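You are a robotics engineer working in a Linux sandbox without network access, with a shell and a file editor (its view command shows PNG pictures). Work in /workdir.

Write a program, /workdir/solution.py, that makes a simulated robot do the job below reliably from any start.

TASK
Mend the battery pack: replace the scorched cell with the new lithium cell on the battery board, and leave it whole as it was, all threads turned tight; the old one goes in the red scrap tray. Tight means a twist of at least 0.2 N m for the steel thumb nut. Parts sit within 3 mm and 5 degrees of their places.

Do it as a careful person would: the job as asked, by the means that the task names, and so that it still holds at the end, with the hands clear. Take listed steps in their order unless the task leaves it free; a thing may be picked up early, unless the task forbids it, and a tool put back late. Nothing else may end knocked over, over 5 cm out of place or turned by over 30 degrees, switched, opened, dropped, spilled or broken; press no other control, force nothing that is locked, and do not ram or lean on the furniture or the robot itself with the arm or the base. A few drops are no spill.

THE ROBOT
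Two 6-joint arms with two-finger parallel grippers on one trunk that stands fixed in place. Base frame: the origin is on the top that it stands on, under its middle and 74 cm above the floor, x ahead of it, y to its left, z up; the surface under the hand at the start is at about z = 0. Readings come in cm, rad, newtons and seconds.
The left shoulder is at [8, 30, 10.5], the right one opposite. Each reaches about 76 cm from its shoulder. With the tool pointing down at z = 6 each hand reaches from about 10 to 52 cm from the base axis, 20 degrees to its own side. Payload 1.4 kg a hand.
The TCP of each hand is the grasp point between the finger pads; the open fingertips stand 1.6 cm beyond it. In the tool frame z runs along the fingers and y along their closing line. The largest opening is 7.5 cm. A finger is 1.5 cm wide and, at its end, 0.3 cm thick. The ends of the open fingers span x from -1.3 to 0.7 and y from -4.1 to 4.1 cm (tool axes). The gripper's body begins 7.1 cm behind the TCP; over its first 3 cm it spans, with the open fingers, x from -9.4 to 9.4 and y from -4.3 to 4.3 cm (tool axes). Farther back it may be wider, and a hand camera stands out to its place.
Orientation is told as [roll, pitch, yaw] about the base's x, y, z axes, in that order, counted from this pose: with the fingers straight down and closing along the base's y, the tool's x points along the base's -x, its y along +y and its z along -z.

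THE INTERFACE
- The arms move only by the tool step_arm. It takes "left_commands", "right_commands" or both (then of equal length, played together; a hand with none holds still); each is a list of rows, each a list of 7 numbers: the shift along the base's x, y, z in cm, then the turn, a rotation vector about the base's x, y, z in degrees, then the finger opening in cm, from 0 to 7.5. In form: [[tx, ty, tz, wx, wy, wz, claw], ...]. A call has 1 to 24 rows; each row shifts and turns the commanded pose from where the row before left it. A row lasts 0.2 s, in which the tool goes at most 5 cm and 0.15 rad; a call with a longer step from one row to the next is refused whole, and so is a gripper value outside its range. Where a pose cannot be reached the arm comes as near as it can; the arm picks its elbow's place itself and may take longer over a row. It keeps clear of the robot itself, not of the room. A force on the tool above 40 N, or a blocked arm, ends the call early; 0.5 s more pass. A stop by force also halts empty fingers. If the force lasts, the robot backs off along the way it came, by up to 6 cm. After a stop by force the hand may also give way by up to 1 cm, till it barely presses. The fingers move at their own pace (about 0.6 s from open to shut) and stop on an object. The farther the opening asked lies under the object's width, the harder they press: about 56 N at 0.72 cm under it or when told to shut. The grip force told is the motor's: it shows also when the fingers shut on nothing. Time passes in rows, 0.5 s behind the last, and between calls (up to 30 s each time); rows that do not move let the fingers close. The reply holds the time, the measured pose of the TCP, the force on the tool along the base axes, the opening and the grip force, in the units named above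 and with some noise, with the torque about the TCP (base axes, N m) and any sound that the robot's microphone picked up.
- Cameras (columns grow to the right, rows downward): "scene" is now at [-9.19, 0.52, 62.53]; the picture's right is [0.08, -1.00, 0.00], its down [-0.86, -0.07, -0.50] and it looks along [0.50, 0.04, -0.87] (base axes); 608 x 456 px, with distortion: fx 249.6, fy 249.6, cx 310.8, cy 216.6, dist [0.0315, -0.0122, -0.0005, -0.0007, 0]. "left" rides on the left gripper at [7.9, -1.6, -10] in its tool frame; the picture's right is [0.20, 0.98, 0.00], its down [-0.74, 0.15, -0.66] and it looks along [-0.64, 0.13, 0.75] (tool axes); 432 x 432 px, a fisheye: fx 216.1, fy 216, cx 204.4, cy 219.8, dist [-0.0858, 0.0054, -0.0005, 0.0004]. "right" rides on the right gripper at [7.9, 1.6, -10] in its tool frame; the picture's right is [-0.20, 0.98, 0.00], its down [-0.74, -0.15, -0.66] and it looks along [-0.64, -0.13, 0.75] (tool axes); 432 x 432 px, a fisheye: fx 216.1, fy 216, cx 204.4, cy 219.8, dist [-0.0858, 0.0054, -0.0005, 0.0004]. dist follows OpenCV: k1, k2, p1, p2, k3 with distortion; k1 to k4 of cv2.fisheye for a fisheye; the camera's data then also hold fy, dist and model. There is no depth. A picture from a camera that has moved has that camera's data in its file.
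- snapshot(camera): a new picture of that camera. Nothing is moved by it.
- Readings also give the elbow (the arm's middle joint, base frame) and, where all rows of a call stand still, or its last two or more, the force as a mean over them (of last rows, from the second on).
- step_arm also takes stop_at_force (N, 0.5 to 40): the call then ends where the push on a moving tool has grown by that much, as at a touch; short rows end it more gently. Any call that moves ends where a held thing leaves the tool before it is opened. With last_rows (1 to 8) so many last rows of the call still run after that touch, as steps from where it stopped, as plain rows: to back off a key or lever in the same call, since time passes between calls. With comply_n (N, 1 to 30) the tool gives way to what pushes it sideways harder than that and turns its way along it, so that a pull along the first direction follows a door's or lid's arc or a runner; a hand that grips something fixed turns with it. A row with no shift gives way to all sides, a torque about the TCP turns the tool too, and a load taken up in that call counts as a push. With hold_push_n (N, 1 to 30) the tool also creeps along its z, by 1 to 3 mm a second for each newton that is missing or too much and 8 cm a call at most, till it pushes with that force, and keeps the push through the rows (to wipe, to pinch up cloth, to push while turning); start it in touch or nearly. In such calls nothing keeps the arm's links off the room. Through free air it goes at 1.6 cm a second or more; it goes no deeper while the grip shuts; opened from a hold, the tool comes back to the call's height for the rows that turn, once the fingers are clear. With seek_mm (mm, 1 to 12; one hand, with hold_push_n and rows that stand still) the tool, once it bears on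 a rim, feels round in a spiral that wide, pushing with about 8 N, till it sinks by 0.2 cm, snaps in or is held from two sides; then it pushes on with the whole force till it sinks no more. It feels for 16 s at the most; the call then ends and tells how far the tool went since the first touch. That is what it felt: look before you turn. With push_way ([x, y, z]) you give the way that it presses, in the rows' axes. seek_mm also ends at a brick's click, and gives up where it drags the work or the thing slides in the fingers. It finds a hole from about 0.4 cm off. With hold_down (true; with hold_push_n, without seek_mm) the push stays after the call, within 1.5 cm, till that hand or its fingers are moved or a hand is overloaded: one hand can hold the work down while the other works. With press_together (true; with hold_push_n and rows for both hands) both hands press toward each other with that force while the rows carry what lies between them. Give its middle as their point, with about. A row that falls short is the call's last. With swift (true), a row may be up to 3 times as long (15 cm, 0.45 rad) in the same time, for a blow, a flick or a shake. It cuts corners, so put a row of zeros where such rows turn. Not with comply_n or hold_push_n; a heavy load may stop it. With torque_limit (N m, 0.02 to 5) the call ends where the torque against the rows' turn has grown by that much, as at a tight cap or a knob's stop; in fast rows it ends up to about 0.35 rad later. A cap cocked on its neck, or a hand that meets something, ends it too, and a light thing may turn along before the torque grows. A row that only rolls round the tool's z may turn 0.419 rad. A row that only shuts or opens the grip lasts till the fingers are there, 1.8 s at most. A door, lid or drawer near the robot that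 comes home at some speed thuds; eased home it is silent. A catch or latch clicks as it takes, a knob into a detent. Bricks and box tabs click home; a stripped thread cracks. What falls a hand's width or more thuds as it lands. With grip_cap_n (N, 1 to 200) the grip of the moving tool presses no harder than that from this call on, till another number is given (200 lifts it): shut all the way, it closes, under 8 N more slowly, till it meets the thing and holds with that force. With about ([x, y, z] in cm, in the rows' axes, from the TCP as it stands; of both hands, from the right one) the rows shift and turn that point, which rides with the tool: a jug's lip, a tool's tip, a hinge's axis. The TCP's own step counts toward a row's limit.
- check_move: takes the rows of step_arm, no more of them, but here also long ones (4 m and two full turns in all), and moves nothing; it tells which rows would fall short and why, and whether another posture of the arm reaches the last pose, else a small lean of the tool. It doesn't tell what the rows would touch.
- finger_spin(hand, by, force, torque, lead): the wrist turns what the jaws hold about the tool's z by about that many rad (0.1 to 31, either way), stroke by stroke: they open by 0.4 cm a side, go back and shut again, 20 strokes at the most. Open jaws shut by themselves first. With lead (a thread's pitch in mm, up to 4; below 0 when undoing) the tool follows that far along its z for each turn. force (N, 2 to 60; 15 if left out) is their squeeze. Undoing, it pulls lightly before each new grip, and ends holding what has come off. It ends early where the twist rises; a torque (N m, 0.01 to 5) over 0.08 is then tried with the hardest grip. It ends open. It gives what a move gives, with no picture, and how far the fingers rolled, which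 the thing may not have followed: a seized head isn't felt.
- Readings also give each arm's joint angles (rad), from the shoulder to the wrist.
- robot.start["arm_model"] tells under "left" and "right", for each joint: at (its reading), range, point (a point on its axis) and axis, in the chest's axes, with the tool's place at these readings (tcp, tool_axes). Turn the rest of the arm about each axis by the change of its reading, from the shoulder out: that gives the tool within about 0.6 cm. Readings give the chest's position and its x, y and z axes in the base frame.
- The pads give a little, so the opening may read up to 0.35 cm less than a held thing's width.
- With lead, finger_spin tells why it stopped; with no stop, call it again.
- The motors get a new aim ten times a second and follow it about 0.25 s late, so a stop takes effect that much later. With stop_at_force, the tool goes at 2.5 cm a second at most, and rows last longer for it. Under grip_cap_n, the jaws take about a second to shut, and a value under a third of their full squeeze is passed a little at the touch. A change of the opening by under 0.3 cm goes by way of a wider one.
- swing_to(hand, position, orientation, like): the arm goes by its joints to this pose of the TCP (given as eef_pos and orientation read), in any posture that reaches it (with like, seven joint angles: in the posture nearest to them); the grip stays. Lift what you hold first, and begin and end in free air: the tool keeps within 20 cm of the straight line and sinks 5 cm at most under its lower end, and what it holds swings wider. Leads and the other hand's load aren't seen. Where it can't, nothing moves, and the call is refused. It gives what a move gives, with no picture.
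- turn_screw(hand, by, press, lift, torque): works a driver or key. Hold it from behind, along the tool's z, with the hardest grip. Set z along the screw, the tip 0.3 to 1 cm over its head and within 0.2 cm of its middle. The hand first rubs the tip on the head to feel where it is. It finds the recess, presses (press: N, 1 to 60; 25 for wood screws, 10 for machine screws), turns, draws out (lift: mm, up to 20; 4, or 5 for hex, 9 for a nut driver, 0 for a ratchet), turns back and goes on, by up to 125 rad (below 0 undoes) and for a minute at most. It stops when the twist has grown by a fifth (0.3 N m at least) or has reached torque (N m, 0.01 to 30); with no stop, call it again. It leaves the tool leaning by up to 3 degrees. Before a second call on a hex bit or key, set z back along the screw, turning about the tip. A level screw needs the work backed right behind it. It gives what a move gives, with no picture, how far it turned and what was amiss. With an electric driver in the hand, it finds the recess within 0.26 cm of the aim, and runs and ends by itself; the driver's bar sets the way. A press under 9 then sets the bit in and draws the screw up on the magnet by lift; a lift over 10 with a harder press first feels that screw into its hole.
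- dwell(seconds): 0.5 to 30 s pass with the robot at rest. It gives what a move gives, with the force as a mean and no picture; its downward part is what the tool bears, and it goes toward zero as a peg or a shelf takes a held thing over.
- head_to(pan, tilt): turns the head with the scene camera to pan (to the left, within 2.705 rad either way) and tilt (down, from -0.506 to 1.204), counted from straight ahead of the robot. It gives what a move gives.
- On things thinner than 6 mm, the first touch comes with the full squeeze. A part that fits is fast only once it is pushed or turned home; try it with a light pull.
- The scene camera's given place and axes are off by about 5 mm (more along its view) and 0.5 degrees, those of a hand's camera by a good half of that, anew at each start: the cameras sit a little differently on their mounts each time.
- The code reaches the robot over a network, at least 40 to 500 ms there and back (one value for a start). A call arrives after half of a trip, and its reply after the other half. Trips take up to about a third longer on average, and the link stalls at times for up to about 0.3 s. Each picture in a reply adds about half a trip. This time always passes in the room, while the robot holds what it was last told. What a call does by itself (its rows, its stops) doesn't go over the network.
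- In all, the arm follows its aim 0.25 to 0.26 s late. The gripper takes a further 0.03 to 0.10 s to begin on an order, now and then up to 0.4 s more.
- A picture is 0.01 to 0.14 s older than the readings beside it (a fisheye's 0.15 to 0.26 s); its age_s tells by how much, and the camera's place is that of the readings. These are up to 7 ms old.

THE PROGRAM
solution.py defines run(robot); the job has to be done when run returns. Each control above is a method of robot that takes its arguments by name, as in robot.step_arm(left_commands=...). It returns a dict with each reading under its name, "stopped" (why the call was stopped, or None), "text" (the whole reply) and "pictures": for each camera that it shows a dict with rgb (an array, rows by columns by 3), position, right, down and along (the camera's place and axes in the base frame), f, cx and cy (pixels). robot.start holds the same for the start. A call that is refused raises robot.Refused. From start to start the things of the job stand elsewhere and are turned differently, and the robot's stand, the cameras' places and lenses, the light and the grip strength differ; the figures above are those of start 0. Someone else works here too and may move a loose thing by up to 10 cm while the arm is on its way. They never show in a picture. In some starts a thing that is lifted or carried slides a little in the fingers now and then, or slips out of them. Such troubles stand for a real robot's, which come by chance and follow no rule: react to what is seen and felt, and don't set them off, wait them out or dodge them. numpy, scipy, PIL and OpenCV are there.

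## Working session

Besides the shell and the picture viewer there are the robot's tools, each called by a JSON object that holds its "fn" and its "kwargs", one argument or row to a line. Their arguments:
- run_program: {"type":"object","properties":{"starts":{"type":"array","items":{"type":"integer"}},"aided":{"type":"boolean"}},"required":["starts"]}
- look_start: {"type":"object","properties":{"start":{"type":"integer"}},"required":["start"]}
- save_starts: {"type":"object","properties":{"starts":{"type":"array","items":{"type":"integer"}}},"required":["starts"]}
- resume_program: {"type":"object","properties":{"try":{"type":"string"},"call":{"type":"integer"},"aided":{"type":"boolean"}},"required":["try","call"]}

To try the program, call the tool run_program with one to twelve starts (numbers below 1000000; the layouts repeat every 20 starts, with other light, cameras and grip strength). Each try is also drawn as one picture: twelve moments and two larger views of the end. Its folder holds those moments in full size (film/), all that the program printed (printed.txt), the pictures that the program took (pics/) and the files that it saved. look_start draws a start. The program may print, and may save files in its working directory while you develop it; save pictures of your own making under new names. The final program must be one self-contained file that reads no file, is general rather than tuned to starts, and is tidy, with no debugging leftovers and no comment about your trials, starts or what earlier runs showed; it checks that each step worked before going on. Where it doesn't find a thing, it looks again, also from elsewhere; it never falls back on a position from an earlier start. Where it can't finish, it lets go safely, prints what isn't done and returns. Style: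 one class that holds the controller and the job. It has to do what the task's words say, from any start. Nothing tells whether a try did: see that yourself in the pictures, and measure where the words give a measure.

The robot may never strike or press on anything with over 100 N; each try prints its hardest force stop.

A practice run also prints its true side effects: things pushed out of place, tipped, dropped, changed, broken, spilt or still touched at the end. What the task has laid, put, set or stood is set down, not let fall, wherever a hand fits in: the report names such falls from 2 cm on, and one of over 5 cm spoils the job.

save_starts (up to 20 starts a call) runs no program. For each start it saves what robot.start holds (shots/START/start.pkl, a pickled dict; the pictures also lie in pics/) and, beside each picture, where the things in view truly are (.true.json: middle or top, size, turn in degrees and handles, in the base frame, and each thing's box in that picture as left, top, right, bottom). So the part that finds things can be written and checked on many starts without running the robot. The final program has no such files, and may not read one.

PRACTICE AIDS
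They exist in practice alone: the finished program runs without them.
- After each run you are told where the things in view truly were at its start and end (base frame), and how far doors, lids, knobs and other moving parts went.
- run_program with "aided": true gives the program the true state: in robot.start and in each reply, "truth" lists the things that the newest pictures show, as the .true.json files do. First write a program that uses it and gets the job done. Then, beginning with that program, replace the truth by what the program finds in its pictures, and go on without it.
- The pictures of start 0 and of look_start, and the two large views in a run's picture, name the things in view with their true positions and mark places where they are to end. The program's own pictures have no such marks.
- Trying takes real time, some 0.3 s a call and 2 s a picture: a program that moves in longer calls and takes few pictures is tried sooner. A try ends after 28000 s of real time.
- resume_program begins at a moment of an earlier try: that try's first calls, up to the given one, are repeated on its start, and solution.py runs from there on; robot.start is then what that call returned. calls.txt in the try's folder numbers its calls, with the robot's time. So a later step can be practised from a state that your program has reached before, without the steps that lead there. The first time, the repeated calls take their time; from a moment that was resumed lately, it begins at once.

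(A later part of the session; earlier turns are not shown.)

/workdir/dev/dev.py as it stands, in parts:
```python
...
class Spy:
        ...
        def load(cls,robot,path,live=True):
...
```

```bash
cd /workdir; cat dev/dev.py; cat dev/ld.py; cat sum.sh ctx.sh m.sh; cat solution.py
```

```text
import sys,pickle,time,os,traceback,numpy as np,cv2
sys.path.insert(0,'/workdir/dev')
np.set_printoptions(suppress=True,linewidth=250,precision=2)
LOG=[sys.stdout]
def log(*a): print(*a,file=LOG[0],flush=True)
def draw(M,view,fits,scale=2):
    im=view.pic['rgb'][:,:,::-1]; im=(255*(im/255.)**.7).astype(np.uint8)
    im=cv2.resize(im,None,fx=scale,fy=scale,interpolation=cv2.INTER_CUBIC)
    P=lambda u:tuple(np.round((u+.5)*scale-.5).astype(int).tolist())
    for f in fits:
        rows,(hit,across,found,seen)=f.dbg; at=M.project(view.pic,rows[:,:3]); e=((at-hit)*across).sum(1)
        for u in at[seen]: cv2.circle(im,P(u),1,(0,255,255),-1)
        for u,x in zip(hit[found],e[found]): cv2.circle(im,P(u),1,(0,255,0) if abs(x)<.8 else (0,0,255),-1)
    if view.pic['model']=='fisheye': im=im[::-1,::-1]
    return np.ascontiguousarray(im)
class Spy:
    def __init__(s,robot):
        s.r=robot; s.start=robot.start; s.Refused=robot.Refused; s.n=0; s.last=robot.start; s.truth=robot.start.get('truth'); s.t0=time.time(); s.tn=0
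    def __getattr__(s,name):
        def f(**k):
            r=getattr(s.r,name)(**k); s.n+=1
            if r.get('truth'): s.truth=r['truth']; s.tn=s.n
            if 'clock' in r and 'left_eef_pos' in r: s.last=r
            known=('clock','left_','right_','chest','head pan','taken')
            extra=[l for l in r['text'].split('\n') if not l.startswith(known) and 'joints allow' not in l and not l.startswith(('hardest press','stops so far','stopped in'))]
            opts={a:b for a,b in k.items() if 'commands' not in a}
            if name=='check_move':
                if 'every row' not in r['text']: log('   check_move',r['text'][:110])
            elif name not in('step_arm','snapshot','dwell') or (set(opts)-{'grip_cap_n','camera','seconds','torque_limit'}) or extra or r['stopped']:
                h=k.get('hand') or ('left' if 'left_commands' in k else 'right')
                log('   #%d %s %s | %s | %s | w %s g %s F %s M %s t %s'%(s.n,name,opts,r['stopped'],' / '.join(extra),r.get(h+'_gripper_width'),r.get(h+'_grip_force'),r.get(h+'_contact_force'),r.get(h+'_moment'),r.get('clock')))
            return r
        return f
def fmt(M,T):
    R=T[:3,:3]@M.TOOL_DOWN
    return '%s tilt %s yaw %.1f'%(T[:3,3],np.degrees(R[:2,2]).round(1),np.degrees(M.yaw_of(T)))
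def fmto(T):
    R=T[:3,:3]
    return '%s tilt %s%s yaw %.1f'%(T[:3,3],np.degrees(R[:2,2]).round(1),'' if R[2,2]>0 else ' FLIP',np.degrees(np.arctan2(R[1,0],R[0,0])))
def wrap(M):
    class D(M.PackMender):
        pics=True
        def __init__(s,robot):
            s.k=0; s.views=[]; s.fits=[]; s.moves=[]
            super().__init__(Spy(robot))
            t=[t for t in robot.start.get('truth') or [] if t['name']=='battery board']
            s.H=np.r_[np.subtract(t[0]['centre'][:2],[3,0]),0] if t else None
        def truth_of(s,thing,T):
            key={'new cell':'lithium cell','cell':'cell','scorched cell':'scorched','scrap tray':'red scrap','contact bar':'contact bar'}.get(thing.name,'nut')
            ts=[t for t in s.robot.truth or [] if key in t['name']]
            if not ts or s.H is None: return ''
            t=min(ts,key=lambda t:M.norm(np.array(t['centre'])-s.H-T[:3,3]))
            return 'ERR %s true yaw %s tilt %s'%(T[:3,3]-(np.array(t['centre'])-s.H),(t['yaw']+180)%180-90,t['tilt'])
        def find_edges(s,view,outline,reach,free):
            r=super().find_edges(view,outline,reach,free); s.edges=(outline,r); return r
        def align(s,view,*a,**k):
            f=super().align(view,*a,**k); f.dbg=s.edges; s.fits.append(f); return f
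        def pic(s,name,view,fits):
            s.k+=1
            if s.pics: cv2.imwrite('d%03d_%s.jpg'%(s.k,name),draw(M,view,fits),[cv2.IMWRITE_JPEG_QUALITY,88])
        def look(s,hand,*a,**k):
            s.fits=[]; guess=s.where(hand); view=super().look(hand,*a,**k)
            fit=([f for f in s.fits if f.T is view.T] or [max(s.fits,key=lambda f:f.good)])[0]
            s.pic('look',view,[fit]); T=M.inv(fit.T)@hand.mount; g=M.gap(T,guess)
            log(' look',s.k,hand.name[0],fit.good,round(fit.share,2),'%d/%d'%fit.each[1],'' if view.located else 'LOST','d',fit.doubt[:3].max().round(2),'off',g[:3],np.degrees(g[3:]).round(1),'pack',s.pack[:2,3],np.degrees(M.yaw_of(s.pack)).round(1),'TCP',fmt(M,T),'w',hand.width,'#',s.robot.n,'t',s.robot.last['clock'])
            s.views.append(dict(k=s.k,pic=view.pic,T=view.T,located=view.located,pack=s.pack,hand=hand.name,mount=hand.mount,width=hand.width,q=hand.q,truth=s.robot.truth,n=s.robot.n,grip=hand.grip,load=getattr(hand.load,'name',None),things=[(t.name,t.T,None if t.seat is None else t.seat.copy()) for t in s.things],H=s.H))
            return view
        def scene_view(s):
            view=super().scene_view(); s.pic('scene',view,s.fits[-1:])
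            s.views.append(dict(k=s.k,pic=view.pic,T=view.T,pack=s.pack,hand=None,truth=s.robot.truth,n=s.robot.n,things=[(t.name,t.T,None if t.seat is None else t.seat.copy()) for t in s.things],H=s.H))
            return view
        def calibrate(s,hand):
            r=super().calibrate(hand); f=s.fits[-1]; log('  fingers',r,f.good,round(f.share,2),f.x[:3]); return r
        def find(s,view,thing,*a,**k):
            s.fits=[]; r=super().find(view,thing,*a,**k); s.pic('find',view,s.fits[-1:])
            log('   find',s.k,thing.name,r,[(int(f.good),round(float(f.share),2)) for f in s.fits],*([fmto(thing.T),s.truth_of(thing,thing.T)] if r else [])); return r
        def check_hold(s,hand,view,*a,**k):
            s.fits=[]; old=hand.grip; r=super().check_hold(hand,view,*a,**k)
            fit=([f for f in s.fits if np.allclose(M.inv(hand.mount)@f.T,hand.grip)] or s.fits)[-1]; s.pic('hold',view,[fit]); g=M.gap(hand.grip,old); T=view.tool@hand.grip
            log('   hold',s.k,hand.load.name,r,[(int(f.good),round(float(f.share),2)) for f in s.fits][:6],'d',g[:3],np.degrees(g[3:]).round(1),fmto(T),s.truth_of(hand.load,T)); return r
        def play(s,hand,aims,claw=None,**o):
            q0=hand.q
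            try: return super().play(hand,aims,claw,**o)
            finally: s.moves.append(dict(n=s.robot.n,hand=hand.name,q0=q0,aims=np.array(aims),q=hand.q,F=hand.force,M=hand.moment,sag=hand.sag,play=hand.play,caller=sys._getframe(1).f_code.co_name,J=s.chain(hand,hand.q)[1]))
        def trim(s,hand,point,goal,*a,**k):
            n=s.robot.n; off0=goal-M.apply(s.where(hand),point); r=super().trim(hand,point,goal,*a,**k); log('   trim',off0,'->',r,'in',s.robot.n-n); return r
        def press(s,hand,force):
            r=super().press(hand,force); log('   press',force,round(r,2),'F',hand.force,'#',s.robot.n); return r
        def above_place(s,hand):
            r=super().above_place(hand); T=hand.load.T; log('   above',round(r,2),'xy',(M.inv(s.pack@hand.load.place)@T)[:2,3],'F',hand.force,'#',s.robot.n); return r
        def stroke(s,hand,nut,end,*a,**k):
            r=super().stroke(hand,nut,end,*a,**k); log('   stroke',r,'turns %.2f'%nut.turns,'F',hand.force,'M',hand.moment,'w',hand.width,'g',hand.squeeze,'#',s.robot.n); return r
        def attempt(s,step,*a):
            name=step.__name__+''.join('_'+t.name.replace(' ','') for t in a if hasattr(t,'name'))
            def st(*a):
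                log('STEP',name,'#',s.robot.n,'t',s.robot.last['clock'])
                try: return step(*a)
                except RuntimeError as e:
                    log('TROUBLE',name,repr(e),'#',s.robot.n,'t',s.robot.last['clock']); s.tn=getattr(s,'tn',0)+1; s.dump('t%d'%s.tn)
                    if s.tn>6: raise KeyError('too many troubles')
                    raise
            r=super().attempt(st,*a); s.dump(name); s.save(True); return r
        def tighten(s,hand,nut):
            r=super().tighten(hand,nut); log('TIGHT',r,round(-hand.moment@hand.command[:3,2],2),'turns %.2f'%nut.turns); return r
        def tr(s,*names):
            for t in s.robot.truth or []:
                if any(n in t['name'] for n in names): log('      truth',t['name'],np.array(t['centre'])-s.H,t['yaw'],t['tilt'])
        def save(s,quiet=False):
            if quiet: return
            pickle.dump(s.views,open('views.pkl','wb')); pickle.dump(s.moves,open('moves.pkl','wb')); log('real time',round(time.time()-s.robot.t0),'sim',s.robot.last['clock'])
        def dump(s,name):
            d={k:v for k,v in s.__dict__.items() if k not in('robot','views','fits','edges','moves')}
            d['kinds']=(M.NUT,M.CELL,M.BAR,M.TRAY)
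            pickle.dump(d,open('state_%s.pkl'%name,'wb')); log('STATE',name,'at call',s.robot.n)
        @classmethod
        def load(cls,robot,path,live=True):
            s=cls.__new__(cls); s.__dict__.update(pickle.load(open(path,'rb'))); s.robot=Spy(robot); s.views=[]; s.fits=[]; s.moves=[]
            for t in s.things: t.kind=[n for o,n in zip(s.kinds,(M.NUT,M.CELL,M.BAR,M.TRAY)) if o is t.kind][0]
            for h in s.hands:
                if not hasattr(h,'sag'): h.sag,h.play=np.zeros(6),M.PLAY.copy()
            s.tray.name='scrap tray'
            if not hasattr(s,'old'): s.old=None
            for t in s.things:
                if not hasattr(t,'colour'): t.colour=t.kind.colour
            if not hasattr(s.bar,'place'):
                s.bar.place=M.shift(z=9.2)
                for n,y in zip(s.nuts,(-6.8,6.8)): n.place=M.shift(0,y,10.4)
                for n,y in zip(s.cells,M.SLOT_Y): n.place=M.shift(0,y,5.45)
            if live: s.take(robot.start)
            return s
    return D
def main(robot,M,go,state=None):
    LOG[0]=open('log.txt','w'); D=wrap(M)
    c=D.load(robot,state) if state else D(robot)
    try: go(c)
    except Exception as e: log(traceback.format_exc()); print('EXC',repr(e)[:150])
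    finally: c.save()
import sys,pickle,os; sys.path.insert(0,'/workdir/dev')
import sol as M
from sol import *
from dev import *
def ld(run,name):
    n=int(run.split('start')[1])%20
    st=pickle.load(open('/workdir/shots/%d/start.pkl'%n,'rb'))
    c=wrap(M).load(Record(start=st,Refused=Exception),'/workdir/runs/%s/state_%s.pkl'%(run,name),False); c.pics=False
    return c
def views(run): return {v['k']:v for v in pickle.load(open('/workdir/runs/%s/views.pkl'%run,'rb'))}
def remake(c,v):
    c.pack=v['pack']; c.robot.truth=v['truth']
    for t,(n,T,seat) in zip(c.things,v['things']): t.T,t.seat,t.name=T,seat,n
    view=c.make_view(v['pic'],v['T']); view.located=True
    if v['hand'] is None: return None,view
    h=[h for h in c.hands if h.name==v['hand']][0]; h.mount,h.width,h.q=v['mount'],v['width'],v['q']
    c.mask_gripper(view,h); view.tool=inv(v['T'])@h.mount
    h.grip=v['grip']; h.load=([t for t in c.things if t.name==v['load']] or [None])[0]
    return h,view
#!/bin/bash
# sum.sh NNN : short summary of each start of a run
for d in /workdir/runs/$1_start*; do
python3 - $d <<'P'
import sys,re
d=sys.argv[1]
try: L=open(d+'/log.txt').read().split('\n')
except Exception: print(d,'no log'); sys.exit()
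out=[];step=''
cnt={}
for l in L:
    if l.startswith('STEP'): step=l.split()[1]
    if l.startswith('TROUBLE'): out.append('\n    '+re.sub(r'RuntimeError','',l[8:])[:130])
    if l.startswith('TIGHT'): out.append(l[6:])
    if 'LOST' in l: cnt['lost']=cnt.get('lost',0)+1
    if l.startswith('   hold') and 'False' in l: cnt['nohold']=cnt.get('nohold',0)+1
    if l.startswith('   above') and step.startswith('insert'): cnt[step[7:10]]=cnt.get(step[7:10],-2)+1
    if l.startswith('   press 4'): cnt[step[9:13]]=cnt.get(step[9:13],0)+1
    if re.match(r'\w+Error',l): out.append('\n    END '+l[:100])
    if l.startswith('real time'): out.append(l)
print(d.split('/')[-1],cnt,' | '.join(out))
P
done
#!/bin/bash
# ctx.sh run pattern nth before after
python3 - "$@" <<'P'
import sys,re
run,pat,n,b,a=sys.argv[1],sys.argv[2],int(sys.argv[3]),int(sys.argv[4]),int(sys.argv[5])
L=open('/workdir/runs/%s/log.txt'%run).read().split('\n')
i=[k for k,l in enumerate(L) if re.search(pat,l)][n]
for l in L[max(0,i-b):i+a+1]:
    if l.startswith('STATE'): continue
    l=re.sub(r' d 0\.\d+ off \[.*?\] \[.*?\] pack',' pack',l); l=re.sub(r' true yaw \S+','',l); l=l.replace('; the commanded pose is now the measured one','').replace('step_arm ','').replace(' hand)',')')
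    l=re.sub(r'\[ +','[',l); l=re.sub(r' +\]',']',l); l=re.sub(r'(?<=\S) +',' ',l); l=re.sub(r'(?<![\d])0\.(?=\d)','.',l)
    print(l[:200])
P
#!/bin/bash
# m.sh run cols scale k1 k2 ... -> v/m.png
python3 - "$@" <<'P'
import sys,glob,cv2,numpy as np
run,cols,sc=sys.argv[1],int(sys.argv[2]),float(sys.argv[3])
ims=[]
for k in sys.argv[4:]:
    f=glob.glob('/workdir/runs/%s/d%03d_*.jpg'%(run,int(k)))[0]; im=cv2.imread(f)
    if im.shape[1]>900: im=im[120:620,350:850]
    im=cv2.resize(im,(int(864*sc),)*2,interpolation=cv2.INTER_AREA); cv2.putText(im,f.split('/')[-1][:-4],(3,14),0,0.5,(0,255,255),1); ims.append(im)
while len(ims)%cols: ims.append(np.zeros_like(ims[0]))
cv2.imwrite('/workdir/v/m.png',np.vstack([np.hstack(ims[i:i+cols]) for i in range(0,len(ims),cols)]))
P
import sys,os; sys.path.insert(0,'/workdir/dev')
import sol as M
from sol import *
from dev import *
def run(robot): main(robot,M,go)
def go(c): c.mend()
```

```bash
cd /workdir; ./sum.sh 024 | cut -c1-170
```

```text
024_start20 {'nohold': 1, 'new': 1, 'con': 1} 
    take_off_contactbar ('the contact bar slipped out of the fingers') # 268 t 524.6 | 
    screw_on_rightnut ('the right nut is not where it was') # 372 t 684.9 | 
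    screw_on_rightnut ('the right nut is out of reach') # 439 t 772.5 | 
    screw_on_rightnut ('the right nut slipped out of the fingers') # 474 t 819.5 | 
    screw_on_rightnut ('the right nut slipped out of the fingers') # 495 t 846.2 | 
    screw_on_rightnut ('the right nut is out of reach') # 566 t 937.5 | 
    END RuntimeError: the right nut is out of reach | real time 1156 sim 937.5
024_start21 {'nohold': 6, 'new': 1} 
    scrap ('the scorched cell could not be lifted') # 287 t 505.5 | 
    insert_newcell ('the new cell cannot be lined up with its place') # 352 t 577.9 | 
    insert_newcell ('the new cell cannot be lined up with its place') # 400 t 630.1 | 
    insert_contactbar ('the contact bar slipped out of the fingers') # 467 t 713.0 | 
    insert_contactbar ('the contact bar slipped out of the fingers') # 512 t 782.2 | 
    insert_contactbar ('the contact bar is out of reach') # 590 t 892.2 | 
    insert_contactbar ('the contact bar is out of reach') # 660 t 991.0 | 
    END RuntimeError: the contact bar is out of reach | 
    END KeyError: 'too many troubles' | real time 1455 sim 991.0
024_start22 {'new': 3, 'nohold': 2, 'con': 1} 
    take_off_rightnut ('the right nut slipped out of the fingers') # 129 t 234.2 | 
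    insert_newcell ('the new cell cannot be lined up with its place') # 365 t 584.4 | 
    screw_on_rightnut ('the right nut is not where it was') # 447 t 688.9 | 
    screw_on_rightnut ('the right nut is not where it was') # 454 t 694.6 | 
    screw_on_rightnut ('the right nut is not where it was') # 463 t 703.6 | 
    screw_on_rightnut ('the right nut is not where it was') # 472 t 712.6 | 
    screw_on_rightnut ('the right nut is not where it was') # 481 t 721.5 | 
    END RuntimeError: the right nut is not where it was | 
    END KeyError: 'too many troubles' | real time 910 sim 721.5
024_start23 {'lost': 161, 'nohold': 14, 'new': 3, 'con': 1, 'righ': 1} 
    insert_newcell ('the new cell cannot be lined up with its place') # 306 t 527.9 | 
    insert_newcell ('the new cell cannot be lined up with its place') # 354 t 582.2 | 
    insert_newcell ('the new cell cannot be lined up with its place') # 408 t 643.2 | False 0.22 turns -0.08 | False 0.12 turns -0.24 | 
    screw_on_rightnut ('the right nut does not get tight') # 753 t 1242.4 | 
    screw_on_rightnut ('the right nut does not get tight') # 985 t 1693.4 | 
    screw_on_rightnut ('the right nut does not get tight') # 1227 t 2156.1 | 
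    screw_on_rightnut ('the right nut does not get tight') # 1459 t 2606.9 | 
    END RuntimeError: the right nut does not get tight | 
    END KeyError: 'too many troubles' | real time 3636 sim 2606.9
024_start24 {'lost': 11} 
    take_off_leftnut ('the fingers do not settle around the left nut') # 280 t 521.7 | 
    take_off_leftnut ('the left nut slipped out of the fingers') # 342 t 608.2 | 
    take_off_contactbar ('the contact bar could not be lifted') # 360 t 631.8 | 
    scrap ('the scorched cell slipped out of the fingers') # 403 t 683.0 | 
    scrap ('the scorched cell is not where it was') # 420 t 706.3 | 
    scrap ('the scorched cell is not where it was') # 436 t 728.8 | 
    scrap ('the scorched cell is not where it was') # 452 t 751.5 | 
    END RuntimeError: the scorched cell is not where it was | 
    END KeyError: 'too many troubles' | real time 936 sim 751.5
024_start25 {'new': 3, 'con': 1, 'lost': 1, 'righ': 1, 'nohold': 2} 
    take_off_leftnut ('the left nut slipped out of the fingers') # 269 t 511.1 | False 0.21 turns -0.01 | True 0.36 turns -0.03 | 
    screw_on_leftnut ('the left nut is out of reach') # 658 t 1130.8 | 
    screw_on_leftnut ('the left nut is not where it was') # 712 t 1197.5 | 
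    screw_on_leftnut ('the left nut is not where it was') # 721 t 1207.2 | 
    screw_on_leftnut ('the left nut is not where it was') # 776 t 1275.2 | 
    screw_on_leftnut ('the left nut is not where it was') # 785 t 1284.5 | 
    END RuntimeError: the left nut is not where it was | real time 1900 sim 1284.5
024_start26 {'new': 1, 'con': 1, 'righ': 1} 
    take_off_rightnut ('the right nut slipped out of the fingers') # 111 t 211.7 | False 0.26 turns -0.04 | False 0.09 turns -0.06 | False 0.27 turns -0.10 | False 0.25 t
    screw_on_leftnut ('the left nut is out of reach') # 718 t 1111.1 | 
    screw_on_leftnut ('the left nut slipped out of the fingers') # 733 t 1127.5 | 
    screw_on_leftnut ('the left nut is out of reach') # 804 t 1203.2 | 
    screw_on_leftnut ('the left nut is out of reach') # 873 t 1278.3 | 
    screw_on_leftnut ('the left nut is out of reach') # 937 t 1349.2 | 
    END RuntimeError: the left nut is out of reach | real time 2025 sim 1349.2
024_start27 {'nohold': 4, 'new': 1, 'con': 1} 
    take_off_rightnut ('the right nut slipped out of the fingers') # 127 t 240.1 | 
    insert_newcell ('the new cell cannot be lined up with its place') # 341 t 591.9 | 
    screw_on_rightnut ('the right nut is out of reach') # 485 t 770.4 | 
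    screw_on_rightnut ('the right nut is out of reach') # 549 t 845.3 | 
    screw_on_rightnut ('the right nut is out of reach') # 615 t 922.5 | 
    screw_on_rightnut ('the right nut is out of reach') # 679 t 998.1 | 
    screw_on_rightnut ('the right nut is out of reach') # 745 t 1076.1 | 
    END RuntimeError: the right nut is out of reach | 
    END KeyError: 'too many troubles' | real time 1506 sim 1076.1
024_start28 {'new': 1, 'con': 1, 'righ': 2} True 0.35 turns -0.07 | 
    screw_on_leftnut ('the left nut slipped out of the fingers') # 561 t 899.8 | 
    screw_on_leftnut ('the left nut could not be lifted') # 577 t 915.5 | 
    screw_on_leftnut ('the left nut could not be lifted') # 591 t 929.5 | 
    screw_on_leftnut ('the left nut could not be lifted') # 605 t 943.6 | 
    screw_on_leftnut ('the left nut is not where it was') # 613 t 950.3 | 
    END RuntimeError: the left nut is not where it was | real time 1331 sim 950.3
024_start29 {'new': 1, 'lost': 1, 'con': 1, 'righ': 1, 'left': 1} False 0.19 turns -0.15 | False 0.24 turns -0.20 | False 0.21 turns -0.22 | True 0.4 turns -0.23 | False 
024_start30 {'new': 1, 'con': 2} 
    insert_newcell ('the new cell cannot be lined up with its place') # 320 t 557.8 | 
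    insert_contactbar ('the contact bar cannot be lined up with its place') # 410 t 670.1 | 
    screw_on_rightnut ('the right nut could not be lifted') # 460 t 742.7 | 
    screw_on_rightnut ('the right nut could not be lifted') # 474 t 757.9 | 
    screw_on_rightnut ('the right nut is not where it was') # 480 t 762.9 | 
    screw_on_rightnut ('the right nut could not be lifted') # 494 t 777.3 | 
    screw_on_rightnut ('the right nut could not be lifted') # 508 t 792.3 | 
    END RuntimeError: the right nut could not be lifted | 
    END KeyError: 'too many troubles' | real time 1011 sim 792.3
024_start31 {'nohold': 3, 'new': 1, 'con': 1, 'righ': 1, 'left': 1} True 0.31 turns -0.02 | True 0.37 turns -0.04 | real time 1944 sim 1381.3
```

```bash
cd /workdir; ./ctx.sh 024_start20 'STEP screw_on' 0 0 45
```

```text
STEP screw_on_rightnut # 364 t 673.1
 look 103 r 383 .87 177/216 pack [-.33 .16] 2.8 TCP [-9.1 -14.35 14.31] tilt [-7.1 -7.1] yaw 44.8 w 4.99 # 370 t 682.2
   find 104 right nut True [(53, .88)] [-9.1 -14.1 1.7] tilt [-0. -0.] yaw -.1 ERR [-0. .1 -0.] tilt 0
 look 105 r 202 .85 59/71 pack [-.37 .18] 2.8 TCP [-9.45 -14.55 5.19] tilt [-6.7 -6.9] yaw 44.7 w 4.99 # 372 t 684.9
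   find 106 right nut False [(14, .26)]
TROUBLE screw_on_rightnut RuntimeError('the right nut is not where it was') # 372 t 684.9
STEP screw_on_rightnut # 373 t 688.2
   find 108 right nut True [(49, .82)] [-5.84 -18.09 1.7] tilt [-0. -0.] yaw .0 ERR [-.04 .01 0.] tilt 0
 look 109 r 523 .81 332/448 pack [-.36 .13] 2.7 TCP [-6.28 -17.9 14.04] tilt [-9.1 -.4] yaw .1 w 4.99 # 379 t 693.4
   find 110 right nut True [(48, .8)] [-5.83 -18.08 1.7] tilt [0. -0.] yaw .0 ERR [-.03 .02 -0.] tilt 0
 look 111 r 288 .65 197/351 pack [-.42 .13] 2.8 TCP [-6.32 -18.06 5.08] tilt [-9.2 -.1] yaw -.0 w 4.99 # 381 t 695.9
   find 112 right nut True [(39, .65)] [-5.88 -18.04 1.7] tilt [0. -0.] yaw .0 ERR [-.08 .06 -0.] tilt 0
   trim [.05 -.03 -.06] -> [.05 -.03 -.06 0.] in 0
 look 113 r 253 .66 176/304 pack [-.48 .12] 3.0 TCP [-6.33 -18.02 3.1] tilt [-9.5 -.2] yaw -.0 w 2.58 # 384 t 699.8
 look 114 r 483 .8 327/447 pack [-.37 .11] 2.7 TCP [-6.24 -18.02 14.4] tilt [-9.7 -.4] yaw -.0 w 2.57 # 387 t 704.7
   hold 115 right nut True [(22, .58), (26, .68)] d [-0. -0. 0.] [0. .1 -0.] [-5.77 -17.98 13.] tilt [-.2 -.2] yaw .0 ERR [-.07 .02 -0.] tilt 0
 look 116 r 185 .88 28/30 pack [-.37 .11] 2.7 TCP [-9.35 -13.76 5.1] tilt [-6.7 -6.9] yaw 45.3 w 2.57 # 391 t 710.0
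   hold 117 right nut True [(25, .66), (28, .72)] d [-0. -0. -0.] [0. 0. -0.] [-9.04 -13.41 3.7] tilt [-.1 0.] yaw 45.3 ERR [-.04 .09 .1] tilt 1
 look 118 r 216 .88 57/72 pack [-.35 .17] 2.7 TCP [-9.54 -14.1 6.62] tilt [-6.3 -6.5] yaw 45.0 w 4.58 # 395 t 716.2
   find 119 right nut True [(47, .78)] [-9.01 -13.54 1.7] tilt [-0. 0.] yaw .0 ERR [-.01 .06 0.] tilt 0
 look 120 r 370 .83 170/224 pack [-.33 .16] 2.9 TCP [-9.37 -13.91 14.2] tilt [-6.3 -6.4] yaw 45.0 w 4.97 # 400 t 721.1
   find 121 right nut True [(53, .88)] [-9. -13.56 1.7] tilt [0. -0.] yaw -.0 ERR [0. .04 -0.] tilt 0
 look 122 r 199 .85 58/69 pack [-.4 .16] 2.8 TCP [-9.29 -13.82 5.1] tilt [-6.4 -6.6] yaw 44.9 w 4.97 # 402 t 723.6
   find 123 right nut True [(39, .65)] [-9.01 -13.55 1.7] tilt [-0. -0.] yaw .0 ERR [-.01 .05 -0.] tilt 0
   trim [-.07 -.12 -.07] -> [-.07 -.08 -.09 0.] in 2
 look 124 r 179 .93 23/24 pack [-.4 .16] 2.8 TCP [-9.26 -13.82 3.12] tilt [-6.6 -6.7] yaw 44.9 w 2.57 # 407 t 730.1
 look 125 r 338 .92 133/148 pack [-.32 .15] 3.1 TCP [-9.26 -13.83 14.47] tilt [-6.7 -7.1] yaw 45.2 w 2.57 # 410 t 735.3
   hold 126 right nut True [(22, .56), (28, .74)] d [-.11 -0. .03] [-.1 1.1 0.] [-8.97 -13.53 13.04] tilt [.8 .4] yaw .2 ERR [.03 .17 .04] tilt 0
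 look 127 r 188 .9 30/32 pack [-.32 .15] 3.1 TCP [-9.43 -14.01 4.92] tilt [-7.3 -7.3] yaw 44.9 w 2.57 # 414 t 739.4
   hold 128 right nut True [(27, .71), (27, .71)] d [0. -.01 0.] [-0. 0. 0.] [-9.12 -13.71 3.49] tilt [.3 .2] yaw -.0 ERR [.08 .09 -.01] tilt 1
 look 129 r 214 .84 59/75 pack [-.33 .18] 2.5 TCP [-9.31 -13.87 6.72] tilt [-7.4 -7.4] yaw 44.9 w 4.59 # 418 t 745.8
   find 130 right nut True [(46, .77)] [-9.09 -13.64 1.7] tilt [-0. 0.] yaw -.1 ERR [.01 .06 0.] tilt 0
 look 131 r 376 .84 176/226 pack [-.33 .15] 2.8 TCP [-9.33 -13.98 14.25] tilt [-6.6 -6.7] yaw 44.9 w 4.99 # 423 t 750.7
   find 132 right nut True [(53, .88)] [-9.08 -13.67 1.7] tilt [0. -0.] yaw -.0 ERR [.02 .03 -0.] tilt 0
 look 133 r 211 .88 61/73 pack [-.38 .18] 2.7 TCP [-9.42 -13.96 5.45] tilt [-6.3 -6.7] yaw 44.7 w 4.99 # 425 t 753.4
   find 134 right nut True [(42, .7)] [-9.09 -13.66 1.7] tilt [0. 0.] yaw .0 ERR [.01 .04 0.] tilt 0
   trim [-.01 -.03 -.2] -> [-.01 -.03 -.2 0.] in 0
 look 135 r 176 .93 21/22 pack [-.38 .18] 2.7 TCP [-9.43 -13.99 3.2] tilt [-6.5 -6.7] yaw 44.7 w 2.64 # 428 t 757.4
 look 136 r 330 .91 128/143 pack [-.33 .15] 3.0 TCP [-9.46 -13.89 14.55] tilt [-6.3 -7.1] yaw 44.9 w 2.58 # 431 t 762.5
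   hold 137 right nut True [(30, .79), (31, .82)] d [-.01 -.01 -.01] [-0. .1 0.] [-9.14 -13.53 13.06] tilt [.3 -.3] yaw .2 ERR [.06 .17 .06] tilt 0
 look 138 r 190 .9 31/32 pack [-.33 .15] 3.0 TCP [-9.46 -13.95 5.04] tilt [-6.4 -7.1] yaw 44.9 w 2.58 # 435 t 766.6
   hold 139 right nut True [(26, .68), (27, .71)] d [-0. -.01 0.] [-0. .1 0.] [-9.13 -13.59 3.55] tilt [.3 -.2] yaw .2 ERR [-.03 .11 .05] tilt 0
 look 140 r 216 .87 58/72 pack [-.36 .16] 2.7 TCP [-9.39 -13.92 6.52] tilt [-6.4 -6.9] yaw 44.9 w 4.6 # 439 t 772.5
   find 141 right nut True [(36, .6)] [-9.06 -13.56 1.7] tilt [-0. -0.] yaw -.0 ERR [.04 .14 0.] tilt 0
TROUBLE screw_on_rightnut RuntimeError('the right nut is out of reach') # 439 t 772.5
```

```bash
cd /workdir; ./ctx.sh 024_start30 'STEP screw_on' 0 0 40
```

```text
STEP screw_on_rightnut # 447 t 727.1
 look 151 r 521 .89 321/376 pack [-1.39 .29] 8.9 TCP [-9.29 -.23 13.79] tilt [-9.4 .7] yaw .2 w 5.04 # 452 t 732.5
   find 152 right nut True [(49, .82)] [-9.07 -.17 1.7] tilt [-0. 0.] yaw -.0 ERR [.03 .03 -0.] tilt 0
 look 153 r 232 .89 91/120 pack [-1.44 .38] 8.7 TCP [-9.42 -.22 5.18] tilt [-9.2 .6] yaw -.0 w 5.04 # 454 t 734.6
   find 154 right nut True [(42, .7)] [-9.04 -.08 1.7] tilt [-0. 0.] yaw -5.1 ERR [.06 .12 0.] tilt 0
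   trim [0. .12 -.96] -> [-.01 .26 -1.06 0.] in 3
TROUBLE screw_on_rightnut RuntimeError('the right nut could not be lifted') # 460 t 742.7
STEP screw_on_rightnut # 461 t 745.1
 look 155 r 517 .88 317/374 pack [-1.38 .3] 8.9 TCP [-9.56 -.02 13.93] tilt [-9.1 .3] yaw .4 w 5.05 # 466 t 747.8
   find 156 right nut True [(50, .83)] [-9.07 .1 1.7] tilt [-0. 0.] yaw -.1 ERR [-.07 -0. -0.] tilt 0
 look 157 r 213 .86 73/107 pack [-1.42 .4] 8.6 TCP [-9.78 -.03 4.91] tilt [-8.9 .1] yaw .4 w 5.05 # 468 t 749.9
   find 158 right nut True [(42, .7)] [-9.01 .18 1.7] tilt [0. -0.] yaw -3.8 ERR [-.01 .08 0.] tilt 0
   trim [.28 .32 -.88] -> [.34 .33 -.91 0.] in 3
TROUBLE screw_on_rightnut RuntimeError('the right nut could not be lifted') # 474 t 757.9
STEP screw_on_rightnut # 475 t 760.3
 look 159 r 499 .89 298/352 pack [-1.37 .32] 8.9 TCP [-9.43 .26 13.95] tilt [-9.1 .4] yaw .2 w 5.0 # 480 t 762.9
   find 160 right nut True [(50, .83)] [-8.59 1.68 1.7] tilt [0. -0.] yaw -.8 ERR [.01 .08 -0.] tilt 0
TROUBLE screw_on_rightnut RuntimeError('the right nut is not where it was') # 480 t 762.9
STEP screw_on_rightnut # 481 t 764.6
 look 161 r 541 .88 318/380 pack [-1.31 .34] 8.7 TCP [-8.61 1.6 14.27] tilt [-9.6 -2.2] yaw 14.2 w 5.0 # 486 t 767.7
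   find 162 right nut True [(50, .83)] [-8.55 1.73 1.7] tilt [0. 0.] yaw .0 ERR [.05 .13 0.] tilt 0
 look 163 r 268 .88 104/138 pack [-1.4 .36] 8.8 TCP [-8.99 1.41 5.06] tilt [-9.3 -2.1] yaw 14.8 w 5.0 # 488 t 770.1
   find 164 right nut True [(47, .78)] [-8.53 1.75 1.7] tilt [-0. -0.] yaw -4.2 ERR [.07 .15 -0.] tilt 0
   trim [-.01 .4 -1.14] -> [-0. .4 -.98 0.] in 3
TROUBLE screw_on_rightnut RuntimeError('the right nut could not be lifted') # 494 t 777.3
STEP screw_on_rightnut # 495 t 779.7
 look 165 r 543 .9 322/368 pack [-1.32 .34] 8.7 TCP [-8.88 1.79 13.73] tilt [-9. -1.9] yaw 14.9 w 4.98 # 500 t 782.2
   find 166 right nut True [(49, .82)] [-8.56 1.73 1.7] tilt [-0. -0.] yaw -.0 ERR [.04 .13 -0.] tilt 0
 look 167 r 275 .89 108/142 pack [-1.39 .34] 8.8 TCP [-8.98 1.6 4.96] tilt [-9.1 -2.4] yaw 15.1 w 4.98 # 502 t 784.4
   find 168 right nut True [(45, .75)] [-8.54 1.75 1.7] tilt [-0. -0.] yaw -5.8 ERR [.06 .15 0.] tilt 0
   trim [-.03 .22 -1.19] -> [-.09 .25 -.98 0.] in 3
TROUBLE screw_on_rightnut RuntimeError('the right nut could not be lifted') # 508 t 792.3
Traceback (most recent call last):
  File "/workdir/dev/dev.py", line 97, in st
    try: return step(*a)
                ~~~~^^^^
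```

```bash
cd /workdir; ./ctx.sh 024_start28 'TROUBLE' 0 10 22
```

```text
 look 137 r 270 .91 83/108 pack [-.41 -.09] -1.2 TCP [-9.27 1.36 4.87] tilt [-9.3 -1.5] yaw 15.4 w 2.6 # 543 t 880.7
   hold 138 left nut True [(20, .51), (26, .67)] d [.03 -.02 -.07] [0. 2.7 -0.] [-9.02 1.46 3.65] tilt [2.8 1.1] yaw -75.3 ERR [-.22 .06 .15] tilt 1
 look 139 r 332 .88 146/192 pack [-.42 -.09] -1.2 TCP [-8.88 2.16 6.68] tilt [-13.7 -3.9] yaw 16.2 w 4.59 # 547 t 885.8
   find 140 left nut True [(38, .63)] [-8.33 1.44 1.7] tilt [-0. 0.] yaw -.0 ERR [-.03 .14 0.] tilt 0
 look 141 r 605 .92 374/423 pack [-.35 -.06] -1.4 TCP [-8.6 1.42 14.16] tilt [-9.1 -1.9] yaw 16.5 w 4.99 # 552 t 889.5
   find 142 left nut True [(49, .82)] [-8.28 1.47 1.7] tilt [-0. 0.] yaw .1 ERR [.02 .17 0.] tilt 0
 look 143 r 285 .89 99/136 pack [-.44 -.08] -1.1 TCP [-8.68 1.39 5.24] tilt [-9.3 -2.2] yaw 15.4 w 4.99 # 554 t 891.5
   find 144 left nut True [(39, .65)] [-8.27 1.42 1.7] tilt [-0. -0.] yaw .4 ERR [.03 .12 0.] tilt 0
   trim [-.11 -.09 -1.15] -> [-.09 .37 -.85 0.] in 3
 look 145 r 263 .91 83/108 pack [-.41 -.07] -1.2 TCP [-8.43 .79 3.94] tilt [-10. 2.8] yaw 15.3 w 2.28 # 560 t 897.8
TROUBLE screw_on_leftnut RuntimeError('the left nut slipped out of the fingers') # 561 t 899.8
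STEP screw_on_leftnut # 563 t 903.2
   find 147 left nut True [(53, .88)] [-7.75 -.09 1.7] tilt [-0. -0.] yaw -.0 ERR [.05 .01 -0.] tilt 0
 look 148 r 547 .91 323/373 pack [-.33 -.08] -1.4 TCP [-8.03 -.04 14.12] tilt [-9.3 -.1] yaw .4 w 5.02 # 569 t 906.4
   find 149 left nut True [(52, .87)] [-7.75 -.05 1.7] tilt [0. -0.] yaw -.6 ERR [.05 .05 -0.] tilt 0
 look 150 r 244 .87 83/119 pack [-.39 -.06] -1.4 TCP [-8.13 -.12 5.01] tilt [-8.9 .4] yaw .0 w 5.02 # 571 t 908.4
   find 151 left nut True [(46, .77)] [-7.74 -.04 1.7] tilt [0. 0.] yaw -.6 ERR [.06 .06 0.] tilt 0
   trim [-.16 .27 -.87] -> [.04 .29 -.84 0.] in 3
TROUBLE screw_on_leftnut RuntimeError('the left nut could not be lifted') # 577 t 915.5
STEP screw_on_leftnut # 578 t 917.9
 look 152 r 550 .92 324/370 pack [-.34 -.07] -1.4 TCP [-8.14 .01 14.] tilt [-9.5 .1] yaw .3 w 4.99 # 583 t 920.2
   find 153 left nut True [(49, .82)] [-7.72 -.19 1.7] tilt [-0. 0.] yaw -.0 ERR [-.02 .11 -0.] tilt 0
 look 154 r 242 .87 80/114 pack [-.39 -.05] -1.4 TCP [-8.3 -.18 4.97] tilt [-9.4 0.] yaw .7 w 4.99 # 585 t 922.2
   find 155 left nut True [(42, .7)] [-7.7 -.16 1.7] tilt [-0. -0.] yaw -.0 ERR [-0. .14 0.] tilt 0
   trim [.03 .14 -.88] -> [.22 .27 -.83 0.] in 3
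TROUBLE screw_on_leftnut RuntimeError('the left nut could not be lifted') # 591 t 929.5
STEP screw_on_leftnut # 592 t 931.9
 look 156 r 541 .91 319/365 pack [-.34 -.08] -1.4 TCP [-8.02 -.13 14.02] tilt [-9.2 -.2] yaw .3 w 4.99 # 597 t 934.2
   find 157 left nut True [(49, .82)] [-7.69 -.25 1.7] tilt [-0. -0.] yaw -1.2 ERR [.01 .05 -0.] tilt 0
 look 158 r 237 .87 77/111 pack [-.38 -.05] -1.3 TCP [-8.23 -.35 4.96] tilt [-8.9 0.] yaw .3 w 4.99 # 599 t 936.2
```

```bash
cd /workdir; ./ctx.sh 024_start22 'TROUBLE insert' 0 26 0; echo; ./ctx.sh 024_start30 'TROUBLE insert' 0 16 0
```

```text
 look 89 r 266 .8 177/243 pack [-.54 .19] 3.6 TCP [-.49 -2.1 15.59] tilt [.7 -21.7] yaw 90.0 w 1.73 # 330 t 546.2
   hold 90 new cell True [(31, .56), (31, .56)] d [0. -0. -0.] [0. .1 -0.] [-.49 -1.09 12.54] tilt [.2 .4] yaw 65.8 ERR [.01 .41 -.26] tilt 1
 look 91 r 263 .79 175/243 pack [-.55 .22] 3.6 TCP [-.51 -2.06 15.59] tilt [.7 -21.7] yaw 90.0 w 1.73 # 331 t 546.2
   hold 92 new cell True [(31, .56), (32, .58)] d [0. 0. 0.] [0. 0. -0.] [-.51 -1.06 12.53] tilt [.1 .4] yaw 65.8 ERR [-.01 .44 -.27] tilt 1
 look 93 r 213 .81 135/183 pack [-.52 .23] 3.6 TCP [-.49 -2.1 9.89] tilt [.9 -21.7] yaw 90.1 w 1.73 # 333 t 550.0
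   hold 94 new cell True [(15, .52), (15, .52)] d [-0. -.02 -0.] [.1 -0. -0.] [-.49 -1.1 6.83] tilt [.2 .5] yaw 65.8 ERR [.11 .4 -.27] tilt 1
   trim [.05 .16 .22] -> [-.06 -.02 .1 0.] in 3
   above 1.09 xy [.09 .02] F [0. -.9 9.2] # 337
 look 95 r 236 .84 156/201 pack [-.51 .22] 3.6 TCP [-.31 -1.95 10.96] tilt [.5 -22.2] yaw 90.0 w 1.73 # 339 t 557.2
   hold 96 new cell True [(9, .5), (9, .5)] d [-0. .01 0.] [-0. -0. 0.] [-.29 -.91 7.91] tilt [-.2 -.1] yaw 65.8 ERR [.21 .49 -.19] tilt 0
 look 97 r 228 .82 150/197 pack [-.51 .25] 3.6 TCP [-.31 -1.89 10.3] tilt [.4 -22.3] yaw 90.1 w 1.73 # 341 t 559.1
   hold 98 new cell True [(7, .5), (7, .5)] d [0. 0. 0.] [0. -0. -0.] [-.28 -.84 7.25] tilt [-.4 -.2] yaw 65.8 ERR [.12 .46 -.15] tilt 0
   trim [-.18 -.12 -.19] -> [.1 .12 .11 0.] in 8
   above 1.11 xy [-.1 -.1] F [.6 -.5 9.3] # 350
 look 99 r 219 .83 139/182 pack [-.51 .24] 3.6 TCP [-.49 -2.07 10.81] tilt [1. -21.6] yaw 90.0 w 1.73 # 352 t 571.3
   hold 100 new cell True [(15, .48), (19, .63)] d [0. -0. -0.] [-0. 0. 0.] [-.5 -1.07 7.75] tilt [.4 .6] yaw 65.8 ERR [.2 .53 -.25] tilt 1
 look 101 r 218 .81 138/188 pack [-.51 .22] 3.6 TCP [-.45 -1.97 10.06] tilt [.8 -21.9] yaw 90.1 w 1.73 # 355 t 574.0
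   hold 102 new cell False [(12, .41), (15, .52)] d [0. 0. 0.] [0. 0. 0.] [-.44 -.96 7.] tilt [.1 .3] yaw 65.9 ERR [.06 .44 -.2] tilt 1
 look 103 r 234 .85 153/193 pack [-.51 .19] 3.6 TCP [-.51 -2.1 11.01] tilt [1.1 -21.7] yaw 90.1 w 1.73 # 357 t 575.9
   hold 104 new cell True [(18, .56), (17, .55)] d [-0. .02 -0.] [-.1 0. 0.] [-.54 -1.1 7.95] tilt [.5 .6] yaw 65.9 ERR [.06 .4 -.25] tilt 1
 look 105 r 214 .82 135/183 pack [-.51 .19] 3.5 TCP [-.5 -2.05 9.79] tilt [.8 -21.8] yaw 90.1 w 1.73 # 359 t 577.8
   hold 106 new cell True [(16, .53), (17, .57)] d [0. -.02 -0.] [.1 .1 -0.] [-.5 -1.04 6.74] tilt [.1 .5] yaw 65.9 ERR [.1 .36 -.16] tilt 1
 look 107 r 222 .84 143/186 pack [-.5 .17] 3.6 TCP [-.36 -1.95 9.92] tilt [.7 -22.1] yaw 90.1 w 1.73 # 362 t 580.9
   hold 108 new cell False [(12, .44), (12, .44)] d [0. 0. 0.] [0. 0. 0.] [-.35 -.93 6.87] tilt [-.1 .1] yaw 65.9 ERR [.15 .37 -.23] tilt 1
 look 109 r 240 .84 160/203 pack [-.5 .18] 3.6 TCP [-.31 -1.9 11.11] tilt [.7 -22.1] yaw 90.1 w 1.73 # 364 t 582.5
   hold 110 new cell True [(10, .5), (10, .5)] d [-0. .01 0.] [-0. -0. 0.] [-.31 -.88 8.07] tilt [-0. .1] yaw 65.9 ERR [.09 .42 -.23] tilt 1
TROUBLE insert_newcell RuntimeError('the new cell cannot be lined up with its place') # 365 t 584.4

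   trim [.1 -.05 .23] -> [.09 -.04 .22 0.] in 1
 look 73 r 326 .81 174/221 pack [-1.43 .31] 8.9 TCP [-7.05 -14.42 6.97] tilt [-19. -10.9] yaw 30.3 w 1.73 # 297 t 530.7
 look 74 r 441 .8 204/300 pack [-1.33 .33] 9.1 TCP [-6.93 -14.29 18.25] tilt [-18.5 -10.6] yaw 30.4 w 1.72 # 300 t 534.8
   hold 75 new cell True [(47, .89), (46, .87)] d [-0. -.01 .01] [.1 -.1 -0.] [-6.24 -13.92 15.51] tilt [.3 .5] yaw .2 ERR [.06 .08 .01] tilt 1
 look 76 r 283 .76 190/280 pack [-1.41 .36] 9.2 TCP [-.95 -1.88 18.57] tilt [.1 -21.7] yaw 89.7 w 1.73 # 304 t 539.1
   hold 77 new cell True [(45, .85), (45, .85)] d [-0. .01 .02] [-0. -.2 0.] [-.94 -1.07 15.83] tilt [.3 -.1] yaw 59.5 ERR [.06 .13 .03] tilt 0
 look 78 r 259 .77 173/252 pack [-1.41 .35] 9.2 TCP [-1.03 -1.66 15.12] tilt [.6 -21.4] yaw 90.1 w 1.73 # 306 t 541.9
   hold 79 new cell True [(36, .68), (36, .68)] d [0. 0. .01] [0. -.1 -0.] [-1.05 -.86 12.35] tilt [.7 .1] yaw 59.9 ERR [.05 .14 .05] tilt 1
 look 80 r 253 .76 166/246 pack [-1.42 .37] 9.2 TCP [-1.23 -1.62 15.1] tilt [.6 -21.1] yaw 90.3 w 1.73 # 309 t 545.0
   hold 81 new cell True [(34, .64), (34, .62)] d [.02 -.01 -0.] [.1 .1 -0.] [-1.24 -.85 12.32] tilt [.4 .5] yaw 60.2 ERR [.06 .15 .02] tilt 2
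 look 82 r 256 .76 170/248 pack [-1.41 .35] 9.2 TCP [-1.17 -1.61 15.15] tilt [.5 -21.2] yaw 90.4 w 1.73 # 312 t 548.2
   hold 83 new cell True [(34, .64), (35, .64)] d [.01 0. -0.] [0. .2 -0.] [-1.18 -.85 12.37] tilt [.3 .6] yaw 60.2 ERR [.02 .15 -.03] tilt 2
 look 84 r 256 .77 169/247 pack [-1.42 .34] 9.2 TCP [-1.13 -1.58 15.16] tilt [.4 -21.3] yaw 90.3 w 1.73 # 315 t 551.3
   hold 85 new cell True [(36, .68), (34, .63)] d [.01 0. -.01] [0. .2 -0.] [-1.14 -.82 12.39] tilt [.1 .7] yaw 60.1 ERR [.06 .18 -.01] tilt 2
 look 86 r 253 .76 166/247 pack [-1.42 .34] 9.2 TCP [-1.26 -1.64 15.13] tilt [.3 -21.4] yaw 90.2 w 1.73 # 318 t 554.7
   hold 87 new cell True [(34, .63), (34, .63)] d [.01 0. -0.] [0. .1 -0.] [-1.26 -.89 12.36] tilt [0. .6] yaw 60.0 ERR [.04 .11 .06] tilt 2
TROUBLE insert_newcell RuntimeError('the new cell cannot be lined up with its place') # 320 t 557.8
```

```bash
cd /workdir; cat > dev/mv.py <<'E'
import sys,pickle,numpy as np
np.set_printoptions(suppress=True,linewidth=250,precision=0)
run,a,b=sys.argv[1],int(sys.argv[2]),int(sys.argv[3])
f=lambda v:' '.join('%4d'%x for x in np.round(1000*v))
for m in pickle.load(open('/workdir/runs/%s/moves.pkl'%run,'rb')):
    if a<=m['n']<=b: print(m['n'],m['hand'][0],m['caller'][:4],'%2d'%len(m['aims']),'dq',f(m['q']-m['q0']),'| lag',f(m['aims'][-1]-m['q']),'| sag',f(m['sag']),'| play',f(m['play']),'F',np.round(m['F']))
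E
python3 dev/mv.py 024_start30 298 320; echo; python3 dev/mv.py 024_start24 262 281
```

```text
298 r foll  5 dq    0  -12  -92  101    0    0 | lag   -7  -16  -21   20    0   -8 | sag   -7    2   -3    1    0   -8 | play    6   16   19   15    9    7 F [ 0.  0. -2.]
299 r foll  8 dq    3   43 -381  351    4   -3 | lag    0    5  -18   13    8   -4 | sag   -7    2   -3    1    0   -8 | play    6   16   19   15    9    7 F [-0. -1. -3.]
302 r foll  1 dq   -2    3   -6    6   -1    0 | lag   -5   12  -26   18    1   -8 | sag   -7   -1   -2    1    0   -8 | play    6   13   18   14    9    7 F [-1. -0. -2.]
303 r foll 12 dq  152  530 -537  119 -311 -839 | lag    2   11  -18   13   -8  -14 | sag   -7   -1   -2    1    0   -8 | play    6   13   18   14    9    7 F [-4. -3. -2.]
305 r foll  9 dq    6  -16  155 -132    2    0 | lag    3  -26   17  -12   11   -3 | sag   -6   -1   -2    0    0   -7 | play    7   13   18   14    9    7 F [2. 1. 0.]
307 r foll  3 dq    4    1  -49   42    2   -1 | lag    4  -22  -16   13   14    8 | sag   -6   -1   -1    0    0   -7 | play    7   13   18   13    9    7 F [-0. -0. -2.]
308 r foll  5 dq    1   -3   53  -41    2    2 | lag    3  -25   15  -15   12    6 | sag   -6   -1   -1    0    0   -7 | play    7   13   18   13    9    7 F [ 2.  0. -1.]
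310 r foll  3 dq   -2    1  -42   33   -2    0 | lag   -4  -19  -28   22    1    6 | sag   -6   -1   -2    0    0   -7 | play    7   13   17   14    9    7 F [ 0. -1. -1.]
311 r foll  5 dq    2   -3   42  -35    2    1 | lag    1  -23   13  -13    0    5 | sag   -6   -1   -2    0    0   -7 | play    7   13   17   14    9    7 F [3. 1. 1.]
313 r foll  3 dq   -5    3  -52   39   -1   -2 | lag   -9  -22  -15   16  -11    7 | sag   -6   -1   -3    0    0   -7 | play    7   13   17   14    9    7 F [-1.  0. -2.]
314 r foll  5 dq    5   -4   53  -42   -1    0 | lag    0  -24   14  -12   -1    7 | sag   -6   -1   -3    0    0   -7 | play    7   13   17   14    9    7 F [1. 1. 0.]
316 r foll  3 dq   -6    2  -41   38   -1   -1 | lag   -9  -22  -23   16  -12    6 | sag   -6   -1   -3    1    0   -7 | play    7   13   17   13    9    7 F [ 0.  0. -3.]
317 r foll  5 dq    7   -8   50  -44    1    4 | lag   -3  -21    8   -9  -14    2 | sag   -6   -1   -3    1    0   -7 | play    7   13   17   13    9    7 F [2. 1. 1.]
319 r foll  3 dq   -6    3  -47   39   -3   -1 | lag  -11   -5  -25   20  -12   -5 | sag   -6   -1   -4    2    0   -7 | play    7   13   15   12    9    7 F [-2.  0. -1.]
320 r foll  5 dq    6   -2   42  -37   -1    2 | lag   -3  -21   11   -9  -12   -6 | sag   -6   -1   -4    2    0   -7 | play    7   13   15   12    9    7 F [2. 1. 1.]

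262 l foll 24 dq  -75    2   -3   -6  338 3291 | lag   -2   -6    1   18    3   50 | sag    0   -4   -2    8    0    1 | play    8   21   16   15    9   11 F [-1.  1.  2.]
263 l rest  1 dq    1   -2    2    1   -1    8 | lag   -1   -2   -4    7    1   -7 | sag    0   -4   -2    8    0    1 | play    8   21   16   15    9   11 F [ 1. -0.  0.]
265 l foll 26 dq   76    0   -1   13 -328 -3307 | lag   10   -4   -1   20  -10   -3 | sag    0   -4   -2    8    0    1 | play    8   21   16   15    9   11 F [-0.  1. -0.]
267 l foll  2 dq   -2   13  -70   55    2    0 | lag    3    8  -24   38   -2    4 | sag    1   -4   -2    7    0    3 | play    8   21   16   14    9    9 F [-3.  2. -1.]
268 l foll  5 dq    5   -8   65  -58   -2    7 | lag    9  -37   15   -2    1   12 | sag    1   -4   -2    7    0    3 | play    8   21   16   14    9    9 F [ 2. -1.  1.]
270 l foll  2 dq   -2   12  -68   55    2   -2 | lag    3    9  -27   40   -2    5 | sag    1   -4   -2    9    0    3 | play    8   21   17   13    9    9 F [-2.  2. -1.]
271 l foll  5 dq    2  -19   74  -55   -2    0 | lag    8  -32   10   -1    0    6 | sag    1   -4   -2    9    0    3 | play    8   21   17   13    9    9 F [ 2. -1.  1.]
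273 l foll  2 dq   -2   11  -69   56    2   -1 | lag    3   10  -25   38   -2    4 | sag    1   -4   -3    9    0    3 | play    8   21   15   12    9    9 F [-2.  1. -1.]
274 l foll  5 dq    2   -8   65  -56   -2    3 | lag    8  -35   11    1    0    3 | sag    1   -4   -3    9    0    3 | play    8   21   15   12    9    9 F [ 2. -1.  1.]
276 l foll  2 dq   -2   14  -68   54    2   -1 | lag    3    8  -27   41   -2    4 | sag    1   -4   -3   10    0    3 | play    8   21   15   11    9    9 F [-2.  2. -2.]
277 l foll  5 dq   -1  -11   63  -51   -2    0 | lag    3  -38   15   -1    0    5 | sag    1   -4   -3   10    0    3 | play    8   21   15   11    9    9 F [ 2. -1.  0.]
279 l foll  2 dq    3    9  -66   57    2   -1 | lag    7   13  -29   38   -2    4 | sag    1   -4   -3   10    0    3 | play    8   21   16   11    9    9 F [-1.  1. -1.]
280 l foll  5 dq   -6  -18   78  -62    0    1 | lag   -5  -29    4    4   -2    3 | sag    1   -4   -3   10    0    3 | play    8   21   16   11    9    9 F [ 2. -2.  0.]
281 l foll  4 dq    3   16  -93   91   -1   -3 | lag    7    7  -21   21    1    6 | sag    1   -4   -5   11    0    3 | play    8   21   13   10    9    9 F [-3.  1.  0.]
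```

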